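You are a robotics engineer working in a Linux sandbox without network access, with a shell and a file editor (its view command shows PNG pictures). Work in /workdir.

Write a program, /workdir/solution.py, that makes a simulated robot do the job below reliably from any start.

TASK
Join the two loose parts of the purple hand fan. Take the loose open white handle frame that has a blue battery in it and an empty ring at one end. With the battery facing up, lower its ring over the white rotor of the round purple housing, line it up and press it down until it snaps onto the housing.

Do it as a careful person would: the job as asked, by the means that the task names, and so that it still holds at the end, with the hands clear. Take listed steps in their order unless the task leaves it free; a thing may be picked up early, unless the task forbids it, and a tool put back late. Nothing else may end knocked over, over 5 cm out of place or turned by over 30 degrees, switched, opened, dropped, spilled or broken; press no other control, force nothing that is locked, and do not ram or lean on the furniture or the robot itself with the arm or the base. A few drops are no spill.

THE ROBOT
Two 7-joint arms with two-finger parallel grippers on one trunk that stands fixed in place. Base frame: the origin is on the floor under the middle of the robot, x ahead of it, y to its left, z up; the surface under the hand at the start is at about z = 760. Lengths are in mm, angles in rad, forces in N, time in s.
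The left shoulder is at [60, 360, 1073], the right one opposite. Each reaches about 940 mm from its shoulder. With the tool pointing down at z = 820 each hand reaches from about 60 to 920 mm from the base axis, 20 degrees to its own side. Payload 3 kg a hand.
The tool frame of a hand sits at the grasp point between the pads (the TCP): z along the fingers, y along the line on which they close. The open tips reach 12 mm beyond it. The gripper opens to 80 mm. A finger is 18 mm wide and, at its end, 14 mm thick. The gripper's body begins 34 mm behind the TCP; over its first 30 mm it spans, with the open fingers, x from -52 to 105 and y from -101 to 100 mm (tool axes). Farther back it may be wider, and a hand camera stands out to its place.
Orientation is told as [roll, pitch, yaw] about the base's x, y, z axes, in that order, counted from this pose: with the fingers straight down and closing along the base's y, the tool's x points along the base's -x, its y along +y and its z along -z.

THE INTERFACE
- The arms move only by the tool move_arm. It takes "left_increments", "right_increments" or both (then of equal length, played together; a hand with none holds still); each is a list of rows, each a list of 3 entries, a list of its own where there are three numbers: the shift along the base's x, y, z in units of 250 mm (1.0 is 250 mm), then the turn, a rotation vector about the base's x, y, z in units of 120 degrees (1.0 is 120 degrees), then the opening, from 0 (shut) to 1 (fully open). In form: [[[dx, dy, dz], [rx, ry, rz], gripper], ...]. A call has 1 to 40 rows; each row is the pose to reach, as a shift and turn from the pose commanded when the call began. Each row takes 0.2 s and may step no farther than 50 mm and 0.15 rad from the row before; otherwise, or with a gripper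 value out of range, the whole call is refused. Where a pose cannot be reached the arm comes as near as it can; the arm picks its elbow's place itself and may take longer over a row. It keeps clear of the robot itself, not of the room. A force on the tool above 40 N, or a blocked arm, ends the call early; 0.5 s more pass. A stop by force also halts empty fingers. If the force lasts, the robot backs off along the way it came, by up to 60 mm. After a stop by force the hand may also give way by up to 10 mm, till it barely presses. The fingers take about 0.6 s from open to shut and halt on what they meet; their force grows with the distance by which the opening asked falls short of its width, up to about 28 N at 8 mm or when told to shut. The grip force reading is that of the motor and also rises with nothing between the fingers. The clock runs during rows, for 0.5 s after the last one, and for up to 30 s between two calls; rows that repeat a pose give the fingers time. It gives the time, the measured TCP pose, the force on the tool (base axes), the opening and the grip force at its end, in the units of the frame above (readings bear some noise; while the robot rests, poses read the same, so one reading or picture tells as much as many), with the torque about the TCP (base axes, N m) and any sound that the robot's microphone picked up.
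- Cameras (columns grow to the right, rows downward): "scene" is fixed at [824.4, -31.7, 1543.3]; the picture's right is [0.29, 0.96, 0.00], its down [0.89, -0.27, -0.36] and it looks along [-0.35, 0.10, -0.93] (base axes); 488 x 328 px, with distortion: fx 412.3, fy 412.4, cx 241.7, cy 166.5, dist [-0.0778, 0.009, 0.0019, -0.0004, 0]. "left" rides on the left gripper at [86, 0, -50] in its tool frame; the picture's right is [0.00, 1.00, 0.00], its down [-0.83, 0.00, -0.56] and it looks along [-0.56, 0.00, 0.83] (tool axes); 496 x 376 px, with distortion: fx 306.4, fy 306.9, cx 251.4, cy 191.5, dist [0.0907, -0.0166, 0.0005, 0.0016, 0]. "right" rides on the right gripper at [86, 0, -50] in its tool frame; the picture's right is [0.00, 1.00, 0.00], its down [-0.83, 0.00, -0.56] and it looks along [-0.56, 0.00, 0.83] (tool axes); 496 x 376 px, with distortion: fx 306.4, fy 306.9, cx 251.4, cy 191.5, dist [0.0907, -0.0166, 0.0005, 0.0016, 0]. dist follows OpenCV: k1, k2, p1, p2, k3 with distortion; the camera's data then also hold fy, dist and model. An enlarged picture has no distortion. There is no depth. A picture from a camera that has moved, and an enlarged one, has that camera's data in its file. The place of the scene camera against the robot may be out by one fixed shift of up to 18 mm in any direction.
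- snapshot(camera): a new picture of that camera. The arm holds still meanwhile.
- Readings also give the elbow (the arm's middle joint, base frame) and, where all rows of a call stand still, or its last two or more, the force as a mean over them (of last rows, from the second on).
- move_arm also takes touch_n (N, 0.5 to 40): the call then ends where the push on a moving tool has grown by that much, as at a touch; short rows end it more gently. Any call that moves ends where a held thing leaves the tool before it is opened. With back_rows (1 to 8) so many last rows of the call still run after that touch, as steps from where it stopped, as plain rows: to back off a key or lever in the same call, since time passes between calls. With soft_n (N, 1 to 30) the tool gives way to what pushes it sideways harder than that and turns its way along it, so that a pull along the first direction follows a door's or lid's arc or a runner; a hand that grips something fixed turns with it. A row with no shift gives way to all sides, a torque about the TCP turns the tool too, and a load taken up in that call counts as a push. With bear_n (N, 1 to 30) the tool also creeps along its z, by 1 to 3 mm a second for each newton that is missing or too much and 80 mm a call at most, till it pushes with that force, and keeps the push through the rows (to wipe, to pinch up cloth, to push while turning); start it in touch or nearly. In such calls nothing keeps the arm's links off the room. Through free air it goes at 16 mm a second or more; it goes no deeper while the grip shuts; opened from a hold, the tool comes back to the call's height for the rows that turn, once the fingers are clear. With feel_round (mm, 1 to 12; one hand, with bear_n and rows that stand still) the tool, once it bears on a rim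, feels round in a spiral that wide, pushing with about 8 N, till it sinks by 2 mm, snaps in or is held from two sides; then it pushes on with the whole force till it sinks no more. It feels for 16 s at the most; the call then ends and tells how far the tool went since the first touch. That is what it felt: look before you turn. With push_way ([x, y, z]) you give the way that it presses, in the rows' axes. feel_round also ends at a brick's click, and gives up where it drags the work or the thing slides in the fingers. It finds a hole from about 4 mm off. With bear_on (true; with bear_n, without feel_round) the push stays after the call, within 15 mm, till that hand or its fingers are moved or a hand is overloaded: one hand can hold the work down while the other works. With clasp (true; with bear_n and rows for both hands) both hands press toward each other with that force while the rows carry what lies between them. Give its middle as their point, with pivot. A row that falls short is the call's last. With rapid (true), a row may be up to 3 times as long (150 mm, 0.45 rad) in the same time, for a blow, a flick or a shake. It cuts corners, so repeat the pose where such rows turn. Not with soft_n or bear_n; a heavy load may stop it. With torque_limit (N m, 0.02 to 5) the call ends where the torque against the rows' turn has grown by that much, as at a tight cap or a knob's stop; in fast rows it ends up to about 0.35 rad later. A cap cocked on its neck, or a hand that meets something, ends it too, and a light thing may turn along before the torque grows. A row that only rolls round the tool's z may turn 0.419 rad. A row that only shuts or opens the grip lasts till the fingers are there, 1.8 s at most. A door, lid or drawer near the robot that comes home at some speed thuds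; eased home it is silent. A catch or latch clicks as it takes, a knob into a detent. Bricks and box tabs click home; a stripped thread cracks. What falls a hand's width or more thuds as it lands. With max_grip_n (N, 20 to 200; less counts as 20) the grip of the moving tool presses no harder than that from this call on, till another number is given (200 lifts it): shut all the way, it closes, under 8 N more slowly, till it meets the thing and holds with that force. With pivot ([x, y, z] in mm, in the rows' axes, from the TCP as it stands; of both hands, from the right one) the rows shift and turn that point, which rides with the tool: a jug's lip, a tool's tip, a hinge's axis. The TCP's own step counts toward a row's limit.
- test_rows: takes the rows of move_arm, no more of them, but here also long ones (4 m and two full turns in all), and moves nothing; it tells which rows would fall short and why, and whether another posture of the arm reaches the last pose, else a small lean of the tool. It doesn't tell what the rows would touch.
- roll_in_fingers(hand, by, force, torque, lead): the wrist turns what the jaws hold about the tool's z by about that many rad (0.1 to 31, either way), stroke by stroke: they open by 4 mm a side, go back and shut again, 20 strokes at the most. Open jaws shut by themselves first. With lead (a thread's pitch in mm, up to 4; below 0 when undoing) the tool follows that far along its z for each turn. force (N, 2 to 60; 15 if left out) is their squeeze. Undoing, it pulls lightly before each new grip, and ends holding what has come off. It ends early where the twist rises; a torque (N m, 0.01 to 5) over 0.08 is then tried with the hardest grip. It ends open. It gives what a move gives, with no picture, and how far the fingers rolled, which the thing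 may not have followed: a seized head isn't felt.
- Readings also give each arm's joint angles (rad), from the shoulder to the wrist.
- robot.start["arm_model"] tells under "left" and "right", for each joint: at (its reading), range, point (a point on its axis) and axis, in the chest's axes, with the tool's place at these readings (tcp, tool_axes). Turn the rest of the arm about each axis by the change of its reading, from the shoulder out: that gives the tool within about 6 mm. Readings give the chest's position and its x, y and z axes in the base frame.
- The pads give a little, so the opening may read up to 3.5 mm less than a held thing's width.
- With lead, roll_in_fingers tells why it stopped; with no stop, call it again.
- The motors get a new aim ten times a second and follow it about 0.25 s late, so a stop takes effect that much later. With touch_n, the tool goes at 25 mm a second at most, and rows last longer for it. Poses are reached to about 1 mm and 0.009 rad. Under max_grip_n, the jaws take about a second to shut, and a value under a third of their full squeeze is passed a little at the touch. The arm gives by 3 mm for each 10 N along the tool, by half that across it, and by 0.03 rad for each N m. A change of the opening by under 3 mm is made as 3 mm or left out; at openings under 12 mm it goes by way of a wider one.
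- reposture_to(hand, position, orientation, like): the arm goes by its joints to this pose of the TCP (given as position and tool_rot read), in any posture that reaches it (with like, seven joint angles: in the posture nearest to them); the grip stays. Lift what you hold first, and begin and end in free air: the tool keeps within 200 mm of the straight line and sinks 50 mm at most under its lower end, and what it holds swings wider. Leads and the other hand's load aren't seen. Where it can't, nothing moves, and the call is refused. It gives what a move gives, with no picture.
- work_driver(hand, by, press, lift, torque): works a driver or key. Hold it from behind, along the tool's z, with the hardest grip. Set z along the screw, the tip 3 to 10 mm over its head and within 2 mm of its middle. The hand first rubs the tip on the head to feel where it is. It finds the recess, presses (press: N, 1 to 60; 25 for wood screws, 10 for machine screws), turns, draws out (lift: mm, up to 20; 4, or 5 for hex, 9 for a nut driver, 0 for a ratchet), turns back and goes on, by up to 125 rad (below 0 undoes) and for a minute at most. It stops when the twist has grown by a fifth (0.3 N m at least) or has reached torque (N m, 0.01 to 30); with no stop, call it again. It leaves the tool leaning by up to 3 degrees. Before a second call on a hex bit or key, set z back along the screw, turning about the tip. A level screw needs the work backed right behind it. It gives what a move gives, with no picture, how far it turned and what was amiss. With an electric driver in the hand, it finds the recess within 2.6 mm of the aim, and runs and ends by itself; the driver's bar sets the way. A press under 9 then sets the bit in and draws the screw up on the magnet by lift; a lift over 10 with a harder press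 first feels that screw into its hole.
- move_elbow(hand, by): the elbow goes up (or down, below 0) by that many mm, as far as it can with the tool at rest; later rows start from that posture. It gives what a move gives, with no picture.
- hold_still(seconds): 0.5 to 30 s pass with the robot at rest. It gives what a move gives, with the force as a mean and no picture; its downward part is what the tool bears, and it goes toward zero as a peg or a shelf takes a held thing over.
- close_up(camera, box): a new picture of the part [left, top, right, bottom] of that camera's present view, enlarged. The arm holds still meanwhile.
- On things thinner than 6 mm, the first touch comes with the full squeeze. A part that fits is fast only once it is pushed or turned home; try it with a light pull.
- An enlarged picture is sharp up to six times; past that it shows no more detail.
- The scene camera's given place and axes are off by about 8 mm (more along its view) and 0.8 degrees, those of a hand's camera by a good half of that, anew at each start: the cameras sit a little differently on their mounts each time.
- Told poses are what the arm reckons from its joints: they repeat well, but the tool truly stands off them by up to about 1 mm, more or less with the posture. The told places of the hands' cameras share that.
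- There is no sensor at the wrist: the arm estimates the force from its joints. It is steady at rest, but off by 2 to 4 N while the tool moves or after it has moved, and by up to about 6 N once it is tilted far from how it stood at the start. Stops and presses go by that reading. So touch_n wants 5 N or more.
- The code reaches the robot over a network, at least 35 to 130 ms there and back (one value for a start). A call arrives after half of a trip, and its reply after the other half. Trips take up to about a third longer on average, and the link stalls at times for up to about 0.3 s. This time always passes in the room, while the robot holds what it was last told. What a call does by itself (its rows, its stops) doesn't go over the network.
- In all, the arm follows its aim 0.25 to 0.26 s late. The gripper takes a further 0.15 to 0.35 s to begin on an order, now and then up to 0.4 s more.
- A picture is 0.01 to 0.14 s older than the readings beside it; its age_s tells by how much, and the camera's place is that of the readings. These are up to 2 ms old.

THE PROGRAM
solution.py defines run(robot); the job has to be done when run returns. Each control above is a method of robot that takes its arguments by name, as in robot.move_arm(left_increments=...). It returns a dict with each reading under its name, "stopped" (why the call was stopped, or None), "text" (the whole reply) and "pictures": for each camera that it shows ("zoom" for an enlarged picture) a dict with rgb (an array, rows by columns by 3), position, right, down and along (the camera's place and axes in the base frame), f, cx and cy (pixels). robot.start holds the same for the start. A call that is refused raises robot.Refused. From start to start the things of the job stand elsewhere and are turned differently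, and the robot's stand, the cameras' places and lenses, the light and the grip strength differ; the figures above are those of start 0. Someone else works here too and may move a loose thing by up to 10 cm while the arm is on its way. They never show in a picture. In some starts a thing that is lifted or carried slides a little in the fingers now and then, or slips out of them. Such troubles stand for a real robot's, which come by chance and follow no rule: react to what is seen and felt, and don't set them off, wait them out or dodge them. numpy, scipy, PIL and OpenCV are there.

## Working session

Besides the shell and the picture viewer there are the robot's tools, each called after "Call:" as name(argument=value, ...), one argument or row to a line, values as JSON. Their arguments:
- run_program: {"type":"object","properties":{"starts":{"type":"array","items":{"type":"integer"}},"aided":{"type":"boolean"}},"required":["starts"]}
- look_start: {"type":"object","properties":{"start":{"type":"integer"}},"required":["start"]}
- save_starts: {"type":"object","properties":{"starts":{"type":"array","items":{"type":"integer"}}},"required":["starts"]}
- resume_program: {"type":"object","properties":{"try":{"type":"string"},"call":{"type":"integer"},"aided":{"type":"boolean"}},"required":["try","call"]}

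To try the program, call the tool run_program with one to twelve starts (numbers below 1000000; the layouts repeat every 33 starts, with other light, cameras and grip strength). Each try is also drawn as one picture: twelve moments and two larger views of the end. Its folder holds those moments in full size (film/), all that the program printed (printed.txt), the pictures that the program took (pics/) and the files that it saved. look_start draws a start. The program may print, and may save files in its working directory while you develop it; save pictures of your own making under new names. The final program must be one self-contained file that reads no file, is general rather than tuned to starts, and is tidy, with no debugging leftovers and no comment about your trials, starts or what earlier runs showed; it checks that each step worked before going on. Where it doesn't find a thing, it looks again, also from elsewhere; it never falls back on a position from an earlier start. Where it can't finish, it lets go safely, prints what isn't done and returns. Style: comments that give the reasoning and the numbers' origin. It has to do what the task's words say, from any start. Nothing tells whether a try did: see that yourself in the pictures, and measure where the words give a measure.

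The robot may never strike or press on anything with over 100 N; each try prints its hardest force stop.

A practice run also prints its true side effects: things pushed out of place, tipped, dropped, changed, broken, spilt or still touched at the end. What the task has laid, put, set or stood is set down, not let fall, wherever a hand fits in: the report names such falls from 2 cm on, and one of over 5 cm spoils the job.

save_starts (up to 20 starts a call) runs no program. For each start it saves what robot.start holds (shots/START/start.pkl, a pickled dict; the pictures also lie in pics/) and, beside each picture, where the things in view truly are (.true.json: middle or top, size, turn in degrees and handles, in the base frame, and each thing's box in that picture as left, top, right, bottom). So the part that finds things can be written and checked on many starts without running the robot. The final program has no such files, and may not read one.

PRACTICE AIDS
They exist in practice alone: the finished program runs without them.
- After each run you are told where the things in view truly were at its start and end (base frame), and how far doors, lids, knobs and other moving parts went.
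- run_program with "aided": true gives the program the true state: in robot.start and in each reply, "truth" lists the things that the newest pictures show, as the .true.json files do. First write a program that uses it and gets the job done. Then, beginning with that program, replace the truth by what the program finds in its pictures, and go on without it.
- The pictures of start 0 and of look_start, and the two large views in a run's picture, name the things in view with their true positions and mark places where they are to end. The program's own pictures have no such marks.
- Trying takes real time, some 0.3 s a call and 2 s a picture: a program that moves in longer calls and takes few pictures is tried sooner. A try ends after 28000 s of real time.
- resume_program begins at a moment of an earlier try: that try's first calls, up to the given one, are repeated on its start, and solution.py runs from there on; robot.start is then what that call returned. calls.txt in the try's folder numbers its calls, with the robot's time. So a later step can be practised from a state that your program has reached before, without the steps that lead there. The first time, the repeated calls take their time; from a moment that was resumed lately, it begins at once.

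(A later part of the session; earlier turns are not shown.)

Call:
run_program(
  starts=[242,243,244,245,246,247,248,249,250,251,252,253],
)

```text
start 242: the program ran to its end; ended at 138 s after 67 calls; force stops 0; side effects: none; picture: runs/078_start242/film.png
truly, at the start (base frame, mm): motor housing middle [646.0, -333.0, 773.0], turned 130.0 degrees; driver lever middle [484.0, -550.0, 802.0], turned to -0.0 degrees (shut 0.0, open 7.0); electric screwdriver middle [475.0, -546.0, 778.0], turned -116.0 degrees; fan rotor middle [646.0, -333.0, 793.0], turned to 0.0 degrees (shut 0.0, open 360.0); driver bit middle [574.0, -595.0, 778.0], turned to 0.0 degrees (shut 0.0, open 360.0); motor lead middle [672.0, -299.0, 778.0]; screw tray middle [705.0, -443.0, 773.0], turned -129.0 degrees; cooling plate middle [689.0, -348.0, 762.0], turned 64.0 degrees; motor plug middle [677.0, -284.0, 764.0], turned 102.0 degrees; square hanging loop middle [664.0, -262.0, 761.0], turned 159.0 degrees; screw tray middle [780.0, -396.0, 773.0], turned -131.0 degrees; screwdriver plug middle [593.0, -310.0, 660.0], turned -135.0 degrees; battery cell middle [803.0, 3.0, 772.0], turned -135.0 degrees; handle frame middle [828.0, -22.0, 771.0], turned -135.0 degrees
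truly, at the end (base frame, mm): motor housing middle [647.0, -332.0, 776.0], turned 130.0 degrees; driver lever middle [484.0, -550.0, 802.0], turned to -0.0 degrees (shut 0.0, open 7.0); driver bit middle [574.0, -595.0, 778.0], turned to 0.0 degrees (shut 0.0, open 360.0); small screw middle [591.0, -524.0, 761.0], turned -149.0 degrees; small screw middle [567.0, -507.0, 761.0], turned -166.0 degrees; small screw middle [559.0, -507.0, 761.0], turned 126.0 degrees; small screw middle [581.0, -504.0, 761.0], turned 81.0 degrees; electric screwdriver middle [475.0, -546.0, 778.0], turned -116.0 degrees; small screw middle [574.0, -499.0, 761.0], turned -6.0 degrees; small screw middle [561.0, -501.0, 761.0], turned -26.0 degrees; small screw middle [550.0, -507.0, 761.0], turned -162.0 degrees; small screw middle [563.0, -498.0, 761.0], turned 150.0 degrees; small screw middle [579.0, -493.0, 761.0], turned -67.0 degrees; small screw middle [573.0, -494.0, 761.0], turned 142.0 degrees; small screw middle [562.0, -494.0, 761.0], turned -23.0 degrees; small screw middle [553.0, -497.0, 761.0], turned 115.0 degrees
truly, parts that move: driver lever turns from 0 (shut) to 7 (open) degrees: -0 at the start, -0 to -0 on the way, -0 at the end; fan rotor turns from 0 (shut) to 360 (open) degrees: 0 at the start, 0 to 0.2 on the way, 0.2 at the end; driver bit turns from 0 (shut) to 360 (open) degrees: 0 at the start, 0 to 0 on the way, 0 at the end; direction slide slides from 0 (shut) to 6 (open) mm: 0 at the start, 0 to 0 on the way, 0 at the end; fan rotor turns from 0 (shut) to 360 (open) degrees: -0 at the start, -0 to -0 on the way, -0 at the end; fan rotor turns from 0 (shut) to 360 (open) degrees: 0 at the start, 0 to 0 on the way, 0 at the end; fan button slides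 from 0 (shut) to 1 (open) mm: -0 at the start, -0 to -0 on the way, -0 at the end
The frame is snapped onto the housing.

start 243: the program ran to its end; ended at 173 s after 80 calls; force stops 0; side effects: none; picture: runs/078_start243/film.png
truly, at the start (base frame, mm): motor housing middle [894.0, -229.0, 773.0], turned -85.0 degrees; direction slide middle [428.0, -452.0, 799.0], slid to 0.0 (shut 0.0, open 6.0); driver lever middle [484.0, -479.0, 802.0], turned to -0.0 degrees (shut 0.0, open 7.0); electric screwdriver middle [475.0, -475.0, 778.0], turned -116.0 degrees; driver bit middle [574.0, -524.0, 778.0], turned to 0.0 degrees (shut 0.0, open 360.0); square hanging loop middle [664.0, -191.0, 761.0], turned 159.0 degrees; screw tray middle [705.0, -373.0, 773.0], turned -129.0 degrees; battery cell middle [803.0, 74.0, 772.0], turned -135.0 degrees; rear shell middle [334.0, -580.0, 793.0], turned -131.0 degrees; handle frame middle [334.0, -580.0, 781.0], turned -131.0 degrees; screw tray middle [780.0, -325.0, 773.0], turned -131.0 degrees; handle frame middle [828.0, 49.0, 771.0], turned -135.0 degrees; hand fan middle [374.0, -614.0, 776.0], turned -131.0 degrees
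truly, at the end (base frame, mm): motor housing middle [882.0, -213.0, 776.0], turned -86.0 degrees; driver bit middle [574.0, -524.0, 778.0], turned to 0.0 degrees (shut 0.0, open 360.0); driver lever middle [484.0, -479.0, 802.0], turned to -0.0 degrees (shut 0.0, open 7.0); electric screwdriver middle [475.0, -475.0, 778.0], turned -116.0 degrees; small screw middle [591.0, -453.0, 761.0], turned -149.0 degrees; small screw middle [591.0, -447.0, 761.0], turned 141.0 degrees; small screw middle [567.0, -436.0, 761.0], turned -166.0 degrees; small screw middle [597.0, -437.0, 761.0], turned -124.0 degrees; small screw middle [559.0, -437.0, 761.0], turned 126.0 degrees; small screw middle [550.0, -436.0, 761.0], turned -162.0 degrees; small screw middle [581.0, -433.0, 761.0], turned 81.0 degrees; small screw middle [590.0, -432.0, 761.0], turned 91.0 degrees; small screw middle [561.0, -430.0, 761.0], turned -26.0 degrees; small screw middle [574.0, -428.0, 761.0], turned -6.0 degrees; small screw middle [563.0, -427.0, 761.0], turned 150.0 degrees; small screw middle [553.0, -427.0, 761.0], turned 115.0 degrees
truly, parts that move: direction slide slides from 0 (shut) to 6 (open) mm: 0 at the start, 0 to 0 on the way, 0 at the end; driver lever turns from 0 (shut) to 7 (open) degrees: -0 at the start, -0 to -0 on the way, -0 at the end; driver bit turns from 0 (shut) to 360 (open) degrees: 0 at the start, 0 to 0 on the way, 0 at the end; long carton flap turns from 0 (shut) to 180 (open) degrees: 215.6 at the start, 215.6 to 215.6 on the way, 215.6 at the end; fan rotor turns from 0 (shut) to 360 (open) degrees: 0 at the start, 0 to 0 on the way, 0 at the end; fan rotor turns from 0 (shut) to 360 (open) degrees: -0 at the start, -0 to -0 on the way, -0 at the end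; fan button slides from 0 (shut) to 1 (open) mm: -0 at the start, -0 to -0 on the way, -0 at the end; fan rotor turns from 0 (shut) to 360 (open) degrees: 0 at the start, -0.6 to 0 on the way, -0.6 at the end
The frame is snapped onto the housing.

start 244: the program ran to its end; ended at 176 s after 80 calls; force stops 0; side effects: none; picture: runs/078_start244/film.png
truly, at the start (base frame, mm): motor housing middle [846.0, -306.0, 773.0], turned 34.0 degrees; small screw middle [515.0, -414.0, 761.0], turned 16.0 degrees; small screw middle [521.0, -438.0, 761.0], turned 36.0 degrees; small screw middle [529.0, -442.0, 761.0], turned -109.0 degrees; small screw middle [525.0, -444.0, 761.0], turned -123.0 degrees; small screw middle [505.0, -445.0, 761.0], turned -159.0 degrees; small screw middle [518.0, -451.0, 761.0], turned -118.0 degrees; small screw middle [530.0, -451.0, 761.0], turned 71.0 degrees; small screw middle [523.0, -453.0, 761.0], turned 50.0 degrees; small screw middle [536.0, -452.0, 761.0], turned 28.0 degrees; driver lever middle [448.0, -514.0, 802.0], turned to -0.0 degrees (shut 0.0, open 7.0); small screw middle [527.0, -458.0, 761.0], turned -23.0 degrees; small screw middle [537.0, -458.0, 761.0], turned 142.0 degrees; small screw middle [504.0, -459.0, 761.0], turned 36.0 degrees; small screw middle [518.0, -462.0, 761.0], turned 115.0 degrees; small screw middle [527.0, -463.0, 761.0], turned 150.0 degrees
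truly, at the end (base frame, mm): motor housing middle [846.0, -316.0, 776.0], turned 26.0 degrees; driver bit middle [539.0, -559.0, 778.0], turned to 0.0 degrees (shut 0.0, open 360.0); small screw middle [556.0, -489.0, 761.0], turned -149.0 degrees; small screw middle [556.0, -482.0, 761.0], turned 141.0 degrees; small screw middle [562.0, -472.0, 761.0], turned -124.0 degrees; small screw middle [554.0, -468.0, 761.0], turned 91.0 degrees; small screw middle [545.0, -469.0, 761.0], turned 81.0 degrees; small screw middle [532.0, -471.0, 761.0], turned -166.0 degrees; small screw middle [538.0, -464.0, 761.0], turned -6.0 degrees; small screw middle [552.0, -456.0, 761.0], turned -94.0 degrees; small screw middle [544.0, -457.0, 761.0], turned -67.0 degrees; small screw middle [537.0, -458.0, 761.0], turned 142.0 degrees; small screw middle [536.0, -452.0, 761.0], turned 28.0 degrees; electric screwdriver middle [440.0, -510.0, 778.0], turned -116.0 degrees; screw tray middle [670.0, -408.0, 773.0], turned -129.0 degrees; air speed tester middle [492.0, -786.0, 778.0], turned -135.0 degrees
truly, parts that move: driver lever turns from 0 (shut) to 7 (open) degrees: -0 at the start, -0 to -0 on the way, -0 at the end; fan rotor turns from 0 (shut) to 360 (open) degrees: 0 at the start, 0 to 0 on the way, 0 at the end; fan rotor turns from 0 (shut) to 360 (open) degrees: -0 at the start, -0 to -0 on the way, -0 at the end; fan button slides from 0 (shut) to 1 (open) mm: -0 at the start, -0 to -0 on the way, -0 at the end; long carton flap turns from 0 (shut) to 180 (open) degrees: 215.6 at the start, 215.6 to 215.6 on the way, 215.6 at the end; fan rotor turns from 0 (shut) to 360 (open) degrees: -0 at the start, -0 to 0.9 on the way, 0.9 at the end; fan rotor turns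 from 0 (shut) to 360 (open) degrees: -0 at the start, -0 to -0 on the way, -0 at the end; fan rotor turns from 0 (shut) to 360 (open) degrees: 0.2 at the start, 0.2 to 0.2 on the way, 0.2 at the end
The frame is snapped onto the housing.

start 245: the program ran to its end; ended at 315 s after 165 calls; force stops 0; side effects: none; picture: runs/078_start245/film.png
truly, at the start (base frame, mm): motor housing middle [853.0, -266.0, 773.0], turned -25.0 degrees; small screw middle [515.0, -414.0, 761.0], turned 16.0 degrees; square hanging loop middle [629.0, -226.0, 761.0], turned 159.0 degrees; small screw middle [521.0, -438.0, 761.0], turned 36.0 degrees; battery cell middle [768.0, 38.0, 772.0], turned -135.0 degrees; small screw middle [505.0, -445.0, 761.0], turned -159.0 degrees; small screw middle [529.0, -442.0, 761.0], turned -109.0 degrees; small screw middle [525.0, -444.0, 761.0], turned -123.0 degrees; small screw middle [518.0, -451.0, 761.0], turned -118.0 degrees; small screw middle [523.0, -453.0, 761.0], turned 50.0 degrees; small screw middle [530.0, -451.0, 761.0], turned 71.0 degrees; small screw middle [504.0, -459.0, 761.0], turned 36.0 degrees; small screw middle [536.0, -452.0, 761.0], turned 28.0 degrees; small screw middle [527.0, -458.0, 761.0], turned -23.0 degrees; small screw middle [518.0, -462.0, 761.0], turned 115.0 degrees; small screw middle [537.0, -458.0, 761.0], turned 142.0 degrees
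truly, at the end (base frame, mm): motor housing middle [856.0, -248.0, 776.0], turned -2.0 degrees; driver bit middle [539.0, -559.0, 778.0], turned to 0.0 degrees (shut 0.0, open 360.0); small screw middle [556.0, -489.0, 761.0], turned -149.0 degrees; small screw middle [556.0, -482.0, 761.0], turned 141.0 degrees; small screw middle [562.0, -472.0, 761.0], turned -124.0 degrees; small screw middle [554.0, -468.0, 761.0], turned 91.0 degrees; small screw middle [545.0, -469.0, 761.0], turned 81.0 degrees; small screw middle [538.0, -464.0, 761.0], turned -6.0 degrees; small screw middle [552.0, -456.0, 761.0], turned -94.0 degrees; small screw middle [544.0, -457.0, 761.0], turned -67.0 degrees; electric screwdriver middle [440.0, -510.0, 778.0], turned -116.0 degrees; screw tray middle [670.0, -408.0, 773.0], turned -129.0 degrees; air speed tester middle [492.0, -786.0, 778.0], turned -135.0 degrees; vane wheel middle [560.0, -800.0, 783.0], turned to 0.0 degrees (shut 0.0, open 360.0); screw tray middle [745.0, -360.0, 773.0], turned -131.0 degrees; rear shell middle [734.0, 622.0, 663.0], turned 135.0 degrees
truly, parts that move: fan rotor turns from 0 (shut) to 360 (open) degrees: 0 at the start, 0 to 0 on the way, 0 at the end; fan rotor turns from 0 (shut) to 360 (open) degrees: -0 at the start, -0 to -0 on the way, -0 at the end; fan button slides from 0 (shut) to 1 (open) mm: -0 at the start, -0 to -0 on the way, -0 at the end; long carton flap turns from 0 (shut) to 180 (open) degrees: 215.6 at the start, 215.6 to 215.6 on the way, 215.6 at the end; fan rotor turns from 0 (shut) to 360 (open) degrees: 0 at the start, 0 to 0 on the way, 0 at the end; outer carton flap turns from 0 (shut) to 180 (open) degrees: 213.6 at the start, 213.6 to 213.6 on the way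, 213.6 at the end; fan rotor turns from 0 (shut) to 360 (open) degrees: 0 at the start, -10.7 to 1.1 on the way, -9.2 at the end; fan rotor turns from 0 (shut) to 360 (open) degrees: 0.1 at the start, 0.1 to 0.1 on the way, 0.1 at the end
Trouble: the ring did not snap in.
The frame is snapped onto the housing.

start 246: the program ran to its end; ended at 125 s after 63 calls; force stops 0; side effects: none; picture: runs/078_start246/film.png
truly, at the start (base frame, mm): motor housing middle [649.0, -97.0, 773.0], turned 154.0 degrees; square hanging loop middle [593.0, -262.0, 761.0], turned 159.0 degrees; screw tray middle [634.0, -443.0, 773.0], turned -129.0 degrees; battery cell middle [733.0, 3.0, 772.0], turned -135.0 degrees; screw tray middle [709.0, -396.0, 773.0], turned -131.0 degrees; small screw middle [500.0, -487.0, 761.0], turned 28.0 degrees; small screw middle [517.0, -492.0, 761.0], turned -94.0 degrees; small screw middle [495.0, -487.0, 761.0], turned 71.0 degrees; small screw middle [509.0, -493.0, 761.0], turned -67.0 degrees; small screw middle [502.0, -494.0, 761.0], turned 142.0 degrees; small screw middle [519.0, -503.0, 761.0], turned 91.0 degrees; small screw middle [503.0, -499.0, 761.0], turned -6.0 degrees; small screw middle [510.0, -504.0, 761.0], turned 81.0 degrees; small screw middle [526.0, -507.0, 761.0], turned -124.0 degrees; small screw middle [497.0, -507.0, 761.0], turned -166.0 degrees; handle frame middle [757.0, -22.0, 771.0], turned -135.0 degrees
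truly, at the end (base frame, mm): motor housing middle [671.0, -96.0, 776.0], turned 154.0 degrees; driver bit middle [504.0, -595.0, 778.0], turned to 0.0 degrees (shut 0.0, open 360.0); small screw middle [521.0, -524.0, 761.0], turned -149.0 degrees; small screw middle [521.0, -517.0, 761.0], turned 141.0 degrees; small screw middle [526.0, -507.0, 761.0], turned -124.0 degrees; driver lever middle [413.0, -550.0, 802.0], turned to -0.0 degrees (shut 0.0, open 7.0); screw tray middle [634.0, -443.0, 773.0], turned -129.0 degrees; electric screwdriver middle [405.0, -546.0, 778.0], turned -116.0 degrees; direction slide middle [358.0, -522.0, 799.0], slid to 0.0 (shut 0.0, open 6.0); screw tray middle [709.0, -396.0, 773.0], turned -131.0 degrees; air speed tester middle [457.0, -821.0, 778.0], turned -135.0 degrees; rear shell middle [698.0, 587.0, 663.0], turned 135.0 degrees; square hanging loop middle [593.0, -262.0, 761.0], turned 159.0 degrees; rear shell middle [772.0, 516.0, 663.0], turned 135.0 degrees; rear shell middle [748.0, 563.0, 663.0], turned -45.0 degrees; rear shell middle [822.0, 493.0, 663.0], turned -44.0 degrees
truly, parts that move: fan rotor turns from 0 (shut) to 360 (open) degrees: -0 at the start, -0 to -0 on the way, -0 at the end; fan button slides from 0 (shut) to 1 (open) mm: -0 at the start, -0 to -0 on the way, -0 at the end; fan rotor turns from 0 (shut) to 360 (open) degrees: -0 at the start, -0 to -0 on the way, -0 at the end; long carton flap turns from 0 (shut) to 180 (open) degrees: 215.6 at the start, 215.6 to 215.6 on the way, 215.6 at the end; fan rotor turns from 0 (shut) to 360 (open) degrees: -0 at the start, -0 to -0 on the way, -0 at the end; fan rotor turns from 0 (shut) to 360 (open) degrees: -0 at the start, -0 to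 -0 on the way, -0 at the end; fan rotor turns from 0 (shut) to 360 (open) degrees: 0 at the start, 0 to 0 on the way, 0 at the end; outer carton flap turns from 0 (shut) to 180 (open) degrees: 213.6 at the start, 213.6 to 213.6 on the way, 213.6 at the end
The frame is snapped onto the housing.

start 247: the program ran to its end; ended at 189 s after 85 calls; force stops 0; side effects: none; picture: runs/078_start247/film.png
truly, at the start (base frame, mm): motor housing middle [832.0, -194.0, 773.0], turned -54.0 degrees; battery cell middle [803.0, 74.0, 772.0], turned -135.0 degrees; handle frame middle [828.0, 49.0, 771.0], turned -135.0 degrees; fan button middle [826.0, 27.0, 768.0], slid to -0.0 (shut 0.0, open 1.0); driver lever middle [484.0, -479.0, 802.0], turned to -0.0 degrees (shut 0.0, open 7.0); electric screwdriver middle [475.0, -475.0, 778.0], turned -116.0 degrees; square hanging loop middle [664.0, -191.0, 761.0], turned 159.0 degrees; screw tray middle [705.0, -373.0, 773.0], turned -129.0 degrees; driver bit middle [574.0, -524.0, 778.0], turned to 0.0 degrees (shut 0.0, open 360.0); screw tray middle [780.0, -325.0, 773.0], turned -131.0 degrees; round hanging loop middle [871.0, -77.0, 769.0], turned -115.0 degrees; motor lead middle [803.0, -223.0, 775.0]; motor plug middle [801.0, -246.0, 763.0], turned -66.0 degrees; cooling plate middle [790.0, -175.0, 762.0], turned -120.0 degrees; fan rotor middle [832.0, -194.0, 793.0], turned to 0.0 degrees (shut 0.0, open 360.0); long carton flap middle [734.0, 406.0, 648.0], turned to 215.6 degrees (shut 0.0, open 180.0)
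truly, at the end (base frame, mm): motor housing middle [821.0, -192.0, 776.0], turned -62.0 degrees; driver bit middle [574.0, -524.0, 778.0], turned to 0.0 degrees (shut 0.0, open 360.0); electric screwdriver middle [475.0, -475.0, 778.0], turned -116.0 degrees; small screw middle [591.0, -453.0, 761.0], turned -149.0 degrees; small screw middle [591.0, -447.0, 761.0], turned 141.0 degrees; small screw middle [597.0, -437.0, 761.0], turned -124.0 degrees; small screw middle [567.0, -436.0, 761.0], turned -166.0 degrees; small screw middle [559.0, -437.0, 761.0], turned 126.0 degrees; small screw middle [550.0, -436.0, 761.0], turned -162.0 degrees; small screw middle [581.0, -433.0, 761.0], turned 81.0 degrees; small screw middle [590.0, -432.0, 761.0], turned 91.0 degrees; small screw middle [561.0, -430.0, 761.0], turned -26.0 degrees; small screw middle [574.0, -428.0, 761.0], turned -6.0 degrees; small screw middle [563.0, -427.0, 761.0], turned 150.0 degrees; small screw middle [553.0, -427.0, 761.0], turned 115.0 degrees; small screw middle [579.0, -422.0, 761.0], turned -67.0 degrees
truly, parts that move: fan button slides from 0 (shut) to 1 (open) mm: -0 at the start, -0 to -0 on the way, -0 at the end; driver lever turns from 0 (shut) to 7 (open) degrees: -0 at the start, -0 to -0 on the way, -0 at the end; driver bit turns from 0 (shut) to 360 (open) degrees: 0 at the start, 0 to 0 on the way, 0 at the end; fan rotor turns from 0 (shut) to 360 (open) degrees: 0 at the start, 0 to 0.1 on the way, 0.1 at the end; long carton flap turns from 0 (shut) to 180 (open) degrees: 215.6 at the start, 215.6 to 215.6 on the way, 215.6 at the end; fan rotor turns from 0 (shut) to 360 (open) degrees: 0 at the start, 0 to 0 on the way, 0 at the end; fan rotor turns from 0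 (shut) to 360 (open) degrees: -0 at the start, -0 to -0 on the way, -0 at the end; fan rotor turns from 0 (shut) to 360 (open) degrees: -0 at the start, -0 to -0 on the way, -0 at the end
The frame is snapped onto the housing.

start 248: the program ran to its end; ended at 77 s after 44 calls; force stops 0; side effects: none; picture: runs/078_start248/film.png
truly, at the start (base frame, mm): motor housing middle [796.0, -328.0, 773.0], turned -120.0 degrees; square hanging loop middle [629.0, -297.0, 761.0], turned 159.0 degrees; screw tray middle [670.0, -479.0, 773.0], turned -129.0 degrees; small screw middle [515.0, -485.0, 761.0], turned 16.0 degrees; small screw middle [521.0, -508.0, 761.0], turned 36.0 degrees; motor plug middle [736.0, -321.0, 763.0], turned -132.0 degrees; small screw middle [529.0, -513.0, 761.0], turned -109.0 degrees; motor lead middle [758.0, -314.0, 775.0]; small screw middle [525.0, -514.0, 761.0], turned -123.0 degrees; small screw middle [536.0, -522.0, 761.0], turned 28.0 degrees; small screw middle [530.0, -522.0, 761.0], turned 71.0 degrees; screw tray middle [745.0, -431.0, 773.0], turned -131.0 degrees; small screw middle [544.0, -528.0, 761.0], turned -67.0 degrees; small screw middle [524.0, -524.0, 761.0], turned 50.0 degrees; small screw middle [537.0, -529.0, 761.0], turned 142.0 degrees; small screw middle [518.0, -521.0, 761.0], turned -118.0 degrees
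truly, at the end (base frame, mm): motor housing middle [797.0, -328.0, 776.0], turned -121.0 degrees; driver lever middle [449.0, -585.0, 802.0], turned to -0.0 degrees (shut 0.0, open 7.0); driver bit middle [539.0, -630.0, 778.0], turned to 0.0 degrees (shut 0.0, open 360.0); small screw middle [562.0, -543.0, 761.0], turned -124.0 degrees; small screw middle [556.0, -553.0, 761.0], turned 141.0 degrees; small screw middle [556.0, -559.0, 761.0], turned -149.0 degrees; small screw middle [554.0, -538.0, 761.0], turned 91.0 degrees; small screw middle [552.0, -527.0, 761.0], turned -94.0 degrees; small screw middle [545.0, -539.0, 761.0], turned 81.0 degrees; small screw middle [544.0, -528.0, 761.0], turned -67.0 degrees; small screw middle [538.0, -534.0, 761.0], turned -6.0 degrees; small screw middle [537.0, -529.0, 761.0], turned 142.0 degrees; small screw middle [532.0, -542.0, 761.0], turned -166.0 degrees; small screw middle [536.0, -522.0, 761.0], turned 28.0 degrees; small screw middle [526.0, -536.0, 761.0], turned -26.0 degrees; small screw middle [527.0, -533.0, 761.0], turned 150.0 degrees
truly, parts that move: fan rotor turns from 0 (shut) to 360 (open) degrees: 0 at the start, 0 to 0 on the way, 0 at the end; fan rotor turns from 0 (shut) to 360 (open) degrees: -0 at the start, -0 to -0 on the way, -0 at the end; fan button slides from 0 (shut) to 1 (open) mm: -0 at the start, -0 to -0 on the way, -0 at the end; fan rotor turns from 0 (shut) to 360 (open) degrees: 0 at the start, -0.1 to 0.2 on the way, -0.1 at the end; driver lever turns from 0 (shut) to 7 (open) degrees: -0 at the start, -0 to -0 on the way, -0 at the end; driver bit turns from 0 (shut) to 360 (open) degrees: 0 at the start, 0 to 0 on the way, 0 at the end
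The frame is snapped onto the housing.

start 249: the program ran to its end; ended at 143 s after 67 calls; force stops 0; side effects: none; picture: runs/078_start249/film.png
truly, at the start (base frame, mm): motor housing middle [695.0, -88.0, 773.0], turned 119.0 degrees; square hanging loop middle [629.0, -226.0, 761.0], turned 159.0 degrees; fan rotor middle [695.0, -88.0, 793.0], turned to 0.0 degrees (shut 0.0, open 360.0); cooling plate middle [735.0, -111.0, 762.0], turned 53.0 degrees; motor lead middle [726.0, -62.0, 775.0]; screw tray middle [670.0, -408.0, 773.0], turned -129.0 degrees; screw tray middle [745.0, -360.0, 773.0], turned -131.0 degrees; battery cell middle [768.0, 38.0, 772.0], turned -135.0 degrees; motor plug middle [732.0, -40.0, 763.0], turned 107.0 degrees; handle frame middle [793.0, 14.0, 771.0], turned -135.0 degrees; small screw middle [536.0, -452.0, 761.0], turned 28.0 degrees; small screw middle [552.0, -456.0, 761.0], turned -94.0 degrees; small screw middle [544.0, -457.0, 761.0], turned -67.0 degrees; small screw middle [537.0, -458.0, 761.0], turned 142.0 degrees; round hanging loop middle [835.0, -112.0, 769.0], turned -115.0 degrees; small screw middle [538.0, -464.0, 761.0], turned -6.0 degrees
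truly, at the end (base frame, mm): motor housing middle [692.0, -100.0, 776.0], turned 144.0 degrees; driver bit middle [539.0, -559.0, 778.0], turned to 0.0 degrees (shut 0.0, open 360.0); small screw middle [556.0, -489.0, 761.0], turned -149.0 degrees; small screw middle [556.0, -482.0, 761.0], turned 141.0 degrees; small screw middle [562.0, -472.0, 761.0], turned -124.0 degrees; small screw middle [554.0, -468.0, 761.0], turned 91.0 degrees; small screw middle [545.0, -469.0, 761.0], turned 81.0 degrees; small screw middle [538.0, -464.0, 761.0], turned -6.0 degrees; small screw middle [552.0, -456.0, 761.0], turned -94.0 degrees; small screw middle [544.0, -457.0, 761.0], turned -67.0 degrees; electric screwdriver middle [440.0, -510.0, 778.0], turned -116.0 degrees; screw tray middle [670.0, -408.0, 773.0], turned -129.0 degrees; air speed tester middle [492.0, -786.0, 778.0], turned -135.0 degrees; vane wheel middle [560.0, -800.0, 783.0], turned to 0.0 degrees (shut 0.0, open 360.0); screw tray middle [745.0, -360.0, 773.0], turned -131.0 degrees; rear shell middle [734.0, 622.0, 663.0], turned 135.0 degrees
truly, parts that move: fan rotor turns from 0 (shut) to 360 (open) degrees: 0 at the start, 0 to 0 on the way, 0 at the end; fan rotor turns from 0 (shut) to 360 (open) degrees: 0 at the start, 0 to 0 on the way, 0 at the end; fan rotor turns from 0 (shut) to 360 (open) degrees: -0 at the start, -0 to -0 on the way, -0 at the end; fan button slides from 0 (shut) to 1 (open) mm: -0 at the start, -0 to -0 on the way, -0 at the end; long carton flap turns from 0 (shut) to 180 (open) degrees: 215.6 at the start, 215.6 to 215.6 on the way, 215.6 at the end; fan rotor turns from 0 (shut) to 360 (open) degrees: 0 at the start, 0 to 0 on the way, 0 at the end; fan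 rotor turns from 0 (shut) to 360 (open) degrees: 0 at the start, 0 to 0 on the way, 0 at the end; fan rotor turns from 0 (shut) to 360 (open) degrees: 0 at the start, 0 to 0.3 on the way, 0.3 at the end
The frame is snapped onto the housing.

start 250: the program ran to its end; ended at 178 s after 77 calls; force stops 0; side effects: none; picture: runs/078_start250/film.png
truly, at the start (base frame, mm): motor housing middle [747.0, -46.0, 773.0], turned 169.0 degrees; small screw middle [550.0, -379.0, 761.0], turned 16.0 degrees; square hanging loop middle [664.0, -191.0, 761.0], turned 159.0 degrees; small screw middle [557.0, -402.0, 761.0], turned 36.0 degrees; small screw middle [565.0, -407.0, 761.0], turned -109.0 degrees; small screw middle [560.0, -408.0, 761.0], turned -123.0 degrees; small screw middle [571.0, -416.0, 761.0], turned 28.0 degrees; small screw middle [566.0, -416.0, 761.0], turned 71.0 degrees; small screw middle [541.0, -409.0, 761.0], turned -159.0 degrees; screw tray middle [705.0, -373.0, 773.0], turned -129.0 degrees; small screw middle [559.0, -417.0, 761.0], turned 50.0 degrees; small screw middle [553.0, -415.0, 761.0], turned -118.0 degrees; small screw middle [587.0, -421.0, 761.0], turned -94.0 degrees; small screw middle [579.0, -422.0, 761.0], turned -67.0 degrees; small screw middle [573.0, -423.0, 761.0], turned 142.0 degrees; small screw middle [562.0, -423.0, 761.0], turned -23.0 degrees
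truly, at the end (base frame, mm): motor housing middle [720.0, -43.0, 776.0], turned 142.0 degrees; driver bit middle [574.0, -524.0, 778.0], turned to 0.0 degrees (shut 0.0, open 360.0); driver lever middle [484.0, -479.0, 802.0], turned to -0.0 degrees (shut 0.0, open 7.0); electric screwdriver middle [475.0, -475.0, 778.0], turned -116.0 degrees; small screw middle [591.0, -453.0, 761.0], turned -149.0 degrees; small screw middle [591.0, -447.0, 761.0], turned 141.0 degrees; small screw middle [567.0, -436.0, 761.0], turned -166.0 degrees; small screw middle [597.0, -437.0, 761.0], turned -124.0 degrees; small screw middle [559.0, -437.0, 761.0], turned 126.0 degrees; small screw middle [550.0, -436.0, 761.0], turned -162.0 degrees; small screw middle [581.0, -433.0, 761.0], turned 81.0 degrees; small screw middle [590.0, -432.0, 761.0], turned 91.0 degrees; small screw middle [561.0, -430.0, 761.0], turned -26.0 degrees; small screw middle [574.0, -428.0, 761.0], turned -6.0 degrees; small screw middle [563.0, -427.0, 761.0], turned 150.0 degrees; small screw middle [553.0, -427.0, 761.0], turned 115.0 degrees
truly, parts that move: fan rotor turns from 0 (shut) to 360 (open) degrees: 0 at the start, 0 to 0 on the way, -0 at the end; fan button slides from 0 (shut) to 1 (open) mm: -0 at the start, -0 to -0 on the way, -0 at the end; fan rotor turns from 0 (shut) to 360 (open) degrees: -0 at the start, -0 to -0 on the way, -0 at the end; driver bit turns from 0 (shut) to 360 (open) degrees: 0 at the start, 0 to 0 on the way, 0 at the end; driver lever turns from 0 (shut) to 7 (open) degrees: -0 at the start, -0 to -0 on the way, -0 at the end; vane wheel turns from 0 (shut) to 360 (open) degrees: 0 at the start, 0 to 0 on the way, 0 at the end; fan rotor turns from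 0 (shut) to 360 (open) degrees: 0 at the start, -0.4 to 0 on the way, -0.4 at the end; fan rotor turns from 0 (shut) to 360 (open) degrees: 0 at the start, -0.1 to 0 on the way, -0.1 at the end
The frame is snapped onto the housing.

start 251: the program ran to its end; ended at 98 s after 51 calls; force stops 0; side effects: none; picture: runs/078_start251/film.png
truly, at the start (base frame, mm): motor housing middle [586.0, 186.0, 773.0], turned -95.0 degrees; direction slide middle [572.0, -67.0, 799.0], slid to 0.0 (shut 0.0, open 6.0); driver lever middle [631.0, -47.0, 802.0], turned to -0.0 degrees (shut 0.0, open 7.0); electric screwdriver middle [622.0, -50.0, 778.0], turned -71.0 degrees; fan rotor middle [586.0, 186.0, 793.0], turned to 0.0 degrees (shut 0.0, open 360.0); motor plug middle [528.0, 167.0, 763.0], turned -107.0 degrees; motor lead middle [545.0, 182.0, 775.0]; driver bit middle [727.0, -15.0, 778.0], turned to 0.0 degrees (shut 0.0, open 360.0); battery cell middle [466.0, 570.0, 772.0], turned -90.0 degrees; rear shell middle [596.0, -224.0, 793.0], turned -86.0 degrees; handle frame middle [501.0, 570.0, 771.0], turned -90.0 degrees; cooling plate middle [566.0, 227.0, 762.0], turned -161.0 degrees; fan rotor middle [646.0, -220.0, 796.0], turned to -0.0 degrees (shut 0.0, open 360.0); handle frame middle [596.0, -224.0, 781.0], turned -86.0 degrees; round hanging loop middle [509.0, -230.0, 769.0], turned -86.0 degrees; hand fan middle [648.0, -220.0, 776.0], turned -86.0 degrees
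truly, at the end (base frame, mm): motor housing middle [586.0, 186.0, 776.0], turned -95.0 degrees; packed fan box middle [575.0, -605.0, 799.0], turned -90.0 degrees; rear shell middle [599.0, -498.0, 779.0], turned -92.0 degrees; box lid middle [575.0, -761.0, 881.0], turned to 100.0 degrees (shut 0.0, open 170.0); rear shell middle [702.0, 541.0, 793.0], turned -70.0 degrees; round hanging loop middle [620.0, 511.0, 769.0], turned -70.0 degrees; fan rotor middle [636.0, -420.0, 796.0], turned to 0.0 degrees (shut 0.0, open 360.0); fan button middle [601.0, -439.0, 780.0], slid to -0.0 (shut 0.0, open 1.0); motor lead middle [602.0, -423.0, 787.0]; handle frame middle [702.0, 541.0, 781.0], turned -70.0 degrees; motor plug middle [593.0, -415.0, 784.0], turned -88.0 degrees; battery cell middle [551.0, -423.0, 777.0], turned -88.0 degrees; handle frame middle [586.0, -422.0, 781.0], turned -88.0 degrees; fan rotor middle [749.0, 558.0, 796.0], turned to -0.0 degrees (shut 0.0, open 360.0); rubber stamp middle [735.0, -585.0, 798.0], turned -90.0 degrees; empty fan box middle [575.0, -715.0, 799.0], turned -90.0 degrees
truly, parts that move: direction slide slides from 0 (shut) to 6 (open) mm: 0 at the start, 0 to 0 on the way, 0 at the end; driver lever turns from 0 (shut) to 7 (open) degrees: -0 at the start, -0 to -0 on the way, -0 at the end; fan rotor turns from 0 (shut) to 360 (open) degrees: 0 at the start, 0 to 0 on the way, 0 at the end; driver bit turns from 0 (shut) to 360 (open) degrees: 0 at the start, 0 to 0 on the way, 0 at the end; fan rotor turns from 0 (shut) to 360 (open) degrees: -0 at the start, -0 to -0 on the way, -0 at the end; fan rotor turns from 0 (shut) to 360 (open) degrees: -0 at the start, -0 to -0 on the way, -0 at the end; fan rotor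 turns from 0 (shut) to 360 (open) degrees: 0 at the start, -0.4 to 0 on the way, -0.4 at the end; fan button slides from 0 (shut) to 1 (open) mm: -0 at the start, -0 to -0 on the way, -0 at the end
The frame is snapped onto the housing.

start 252: the program ran to its end; ended at 380 s after 195 calls; force stops 0; side effects: none; picture: runs/078_start252/film.png
truly, at the start (base frame, mm): motor housing middle [817.0, -214.0, 773.0], turned -113.0 degrees; small screw middle [515.0, -414.0, 761.0], turned 16.0 degrees; small screw middle [521.0, -438.0, 761.0], turned 36.0 degrees; small screw middle [529.0, -442.0, 761.0], turned -109.0 degrees; small screw middle [525.0, -444.0, 761.0], turned -123.0 degrees; small screw middle [505.0, -445.0, 761.0], turned -159.0 degrees; small screw middle [530.0, -451.0, 761.0], turned 71.0 degrees; small screw middle [536.0, -452.0, 761.0], turned 28.0 degrees; small screw middle [518.0, -451.0, 761.0], turned -118.0 degrees; small screw middle [523.0, -453.0, 761.0], turned 50.0 degrees; small screw middle [537.0, -458.0, 761.0], turned 142.0 degrees; small screw middle [527.0, -458.0, 761.0], turned -23.0 degrees; small screw middle [544.0, -457.0, 761.0], turned -67.0 degrees; small screw middle [504.0, -459.0, 761.0], turned 36.0 degrees; small screw middle [518.0, -462.0, 761.0], turned 115.0 degrees; small screw middle [527.0, -463.0, 761.0], turned 150.0 degrees
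truly, at the end (base frame, mm): motor housing middle [815.0, -225.0, 776.0], turned -129.0 degrees; driver bit middle [539.0, -559.0, 778.0], turned to 0.0 degrees (shut 0.0, open 360.0); small screw middle [556.0, -489.0, 761.0], turned -149.0 degrees; small screw middle [556.0, -482.0, 761.0], turned 141.0 degrees; small screw middle [562.0, -472.0, 761.0], turned -124.0 degrees; small screw middle [554.0, -468.0, 761.0], turned 91.0 degrees; small screw middle [545.0, -469.0, 761.0], turned 81.0 degrees; small screw middle [552.0, -456.0, 761.0], turned -94.0 degrees; small screw middle [544.0, -457.0, 761.0], turned -67.0 degrees; electric screwdriver middle [440.0, -510.0, 778.0], turned -116.0 degrees; screw tray middle [670.0, -408.0, 773.0], turned -129.0 degrees; small screw middle [697.0, -361.0, 780.0], turned -115.0 degrees; small screw middle [693.0, -357.0, 780.0], turned -124.0 degrees; small screw middle [689.0, -354.0, 780.0], turned -92.0 degrees; small screw middle [719.0, -373.0, 780.0], turned -102.0 degrees; small screw middle [715.0, -370.0, 780.0], turned -78.0 degrees
truly, parts that move: fan rotor turns from 0 (shut) to 360 (open) degrees: 0 at the start, 0 to 0 on the way, 0 at the end; fan rotor turns from 0 (shut) to 360 (open) degrees: -0 at the start, -0 to -0 on the way, -0 at the end; long carton flap turns from 0 (shut) to 180 (open) degrees: 215.6 at the start, 215.6 to 215.6 on the way, 215.6 at the end; fan button slides from 0 (shut) to 1 (open) mm: -0 at the start, -0 to -0 on the way, -0 at the end; fan rotor turns from 0 (shut) to 360 (open) degrees: 0 at the start, -7 to 0 on the way, -7 at the end; outer carton flap turns from 0 (shut) to 180 (open) degrees: 213.6 at the start, 213.6 to 213.6 on the way, 213.6 at the end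; fan rotor turns from 0 (shut) to 360 (open) degrees: -5.5 at the start, -5.5 to -5.5 on the way, -5.5 at the end; fan rotor turns from 0 (shut) to 360 (open) degrees: -5.5 at the start, -6.5 to -5.5 on the way, -6.5 at the end
Trouble: the right arm was stopped: stopped in row 6 (right hand): the held thing left the tool; the commanded pose is now the measured one.
Trouble: the ring did not snap in.
The frame is snapped onto the housing.

start 253: the program ran to its end; ended at 111 s after 54 calls; force stops 0; side effects: none; picture: runs/078_start253/film.png
truly, at the start (base frame, mm): motor housing middle [791.0, -320.0, 773.0], turned 83.0 degrees; battery cell middle [733.0, 3.0, 772.0], turned -135.0 degrees; handle frame middle [757.0, -22.0, 771.0], turned -135.0 degrees; direction slide middle [358.0, -522.0, 799.0], slid to 0.0 (shut 0.0, open 6.0); driver lever middle [413.0, -550.0, 802.0], turned to -0.0 degrees (shut 0.0, open 7.0); electric screwdriver middle [405.0, -546.0, 778.0], turned -116.0 degrees; square hanging loop middle [593.0, -262.0, 761.0], turned 159.0 degrees; long carton flap middle [664.0, 336.0, 648.0], turned to 215.6 degrees (shut 0.0, open 180.0); screw tray middle [634.0, -443.0, 773.0], turned -129.0 degrees; outer carton flap middle [672.0, 333.0, 622.0], turned to 213.6 degrees (shut 0.0, open 180.0); driver bit middle [504.0, -595.0, 778.0], turned to 0.0 degrees (shut 0.0, open 360.0); screw tray middle [709.0, -396.0, 773.0], turned -131.0 degrees; round hanging loop middle [800.0, -147.0, 769.0], turned -115.0 degrees; rear shell middle [916.0, 373.0, 663.0], turned 135.0 degrees; rear shell middle [845.0, 445.0, 663.0], turned 135.0 degrees; rear shell middle [263.0, -650.0, 793.0], turned -131.0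 degrees
truly, at the end (base frame, mm): motor housing middle [793.0, -320.0, 776.0], turned 83.0 degrees; driver bit middle [504.0, -595.0, 778.0], turned to 0.0 degrees (shut 0.0, open 360.0); small screw middle [521.0, -524.0, 761.0], turned -149.0 degrees; small screw middle [521.0, -517.0, 761.0], turned 141.0 degrees; small screw middle [526.0, -507.0, 761.0], turned -124.0 degrees; driver lever middle [413.0, -550.0, 802.0], turned to -0.0 degrees (shut 0.0, open 7.0); screw tray middle [634.0, -443.0, 773.0], turned -129.0 degrees; electric screwdriver middle [405.0, -546.0, 778.0], turned -116.0 degrees; screw tray middle [709.0, -396.0, 773.0], turned -131.0 degrees; small screw middle [729.0, -371.0, 780.0], turned -48.0 degrees; small screw middle [733.0, -374.0, 780.0], turned -121.0 degrees; small screw middle [737.0, -377.0, 780.0], turned -92.0 degrees; air speed tester middle [457.0, -821.0, 778.0], turned -135.0 degrees; fan rotor middle [301.0, -683.0, 796.0], turned to -0.0 degrees (shut 0.0, open 360.0); rear shell middle [263.0, -650.0, 793.0], turned -131.0 degrees; fan rotor middle [795.0, -320.0, 796.0], turned to 0.3 degrees (shut 0.0, open 360.0)
truly, parts that move: direction slide slides from 0 (shut) to 6 (open) mm: 0 at the start, 0 to 0 on the way, 0 at the end; driver lever turns from 0 (shut) to 7 (open) degrees: -0 at the start, -0 to -0 on the way, -0 at the end; long carton flap turns from 0 (shut) to 180 (open) degrees: 215.6 at the start, 215.6 to 215.6 on the way, 215.6 at the end; outer carton flap turns from 0 (shut) to 180 (open) degrees: 213.6 at the start, 213.6 to 213.6 on the way, 213.6 at the end; driver bit turns from 0 (shut) to 360 (open) degrees: 0 at the start, 0 to 0 on the way, 0 at the end; fan rotor turns from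 0 (shut) to 360 (open) degrees: 0 at the start, 0 to 0.1 on the way, 0.1 at the end; fan rotor turns from 0 (shut) to 360 (open) degrees: -0 at the start, -0 to -0 on the way, -0 at the end; fan button slides from 0 (shut) to 1 (open) mm: -0 at the start, -0 to -0 on the way, -0 at the end
The frame is snapped onto the housing.
```

```bash
cd /workdir; cat dev/montage_end.py; python dev/montage_end.py 078; grep -l "did not snap in" runs/*/printed.txt
```

```text
import glob,sys,cv2,numpy as np
runs=sorted(glob.glob('runs/'+sys.argv[1]+'*'))
tiles=[]
for r in runs:
    p=sorted(glob.glob(r+'/pics/*.png'))[-1]
    im=cv2.imread(p); h,w=im.shape[:2]
    im=cv2.resize(im[h//2-150:h//2+170,w//2-130:w//2+130],None,fx=1.2,fy=1.2,interpolation=cv2.INTER_CUBIC)
    cv2.putText(im,r.split('start')[-1],(5,22),0,0.8,(0,255,255),2)
    tiles.append(im)
while len(tiles)%4: tiles.append(np.zeros_like(tiles[0]))
cv2.imwrite('dev/end_'+sys.argv[1]+'.png',np.vstack([np.hstack(tiles[i:i+4]) for i in range(0,len(tiles),4)]))
runs/030_start11/printed.txt
runs/030_start9/printed.txt
runs/031_start32/printed.txt
runs/031_start7/printed.txt
runs/031_start9/printed.txt
runs/078_start245/printed.txt
runs/078_start252/printed.txt
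```

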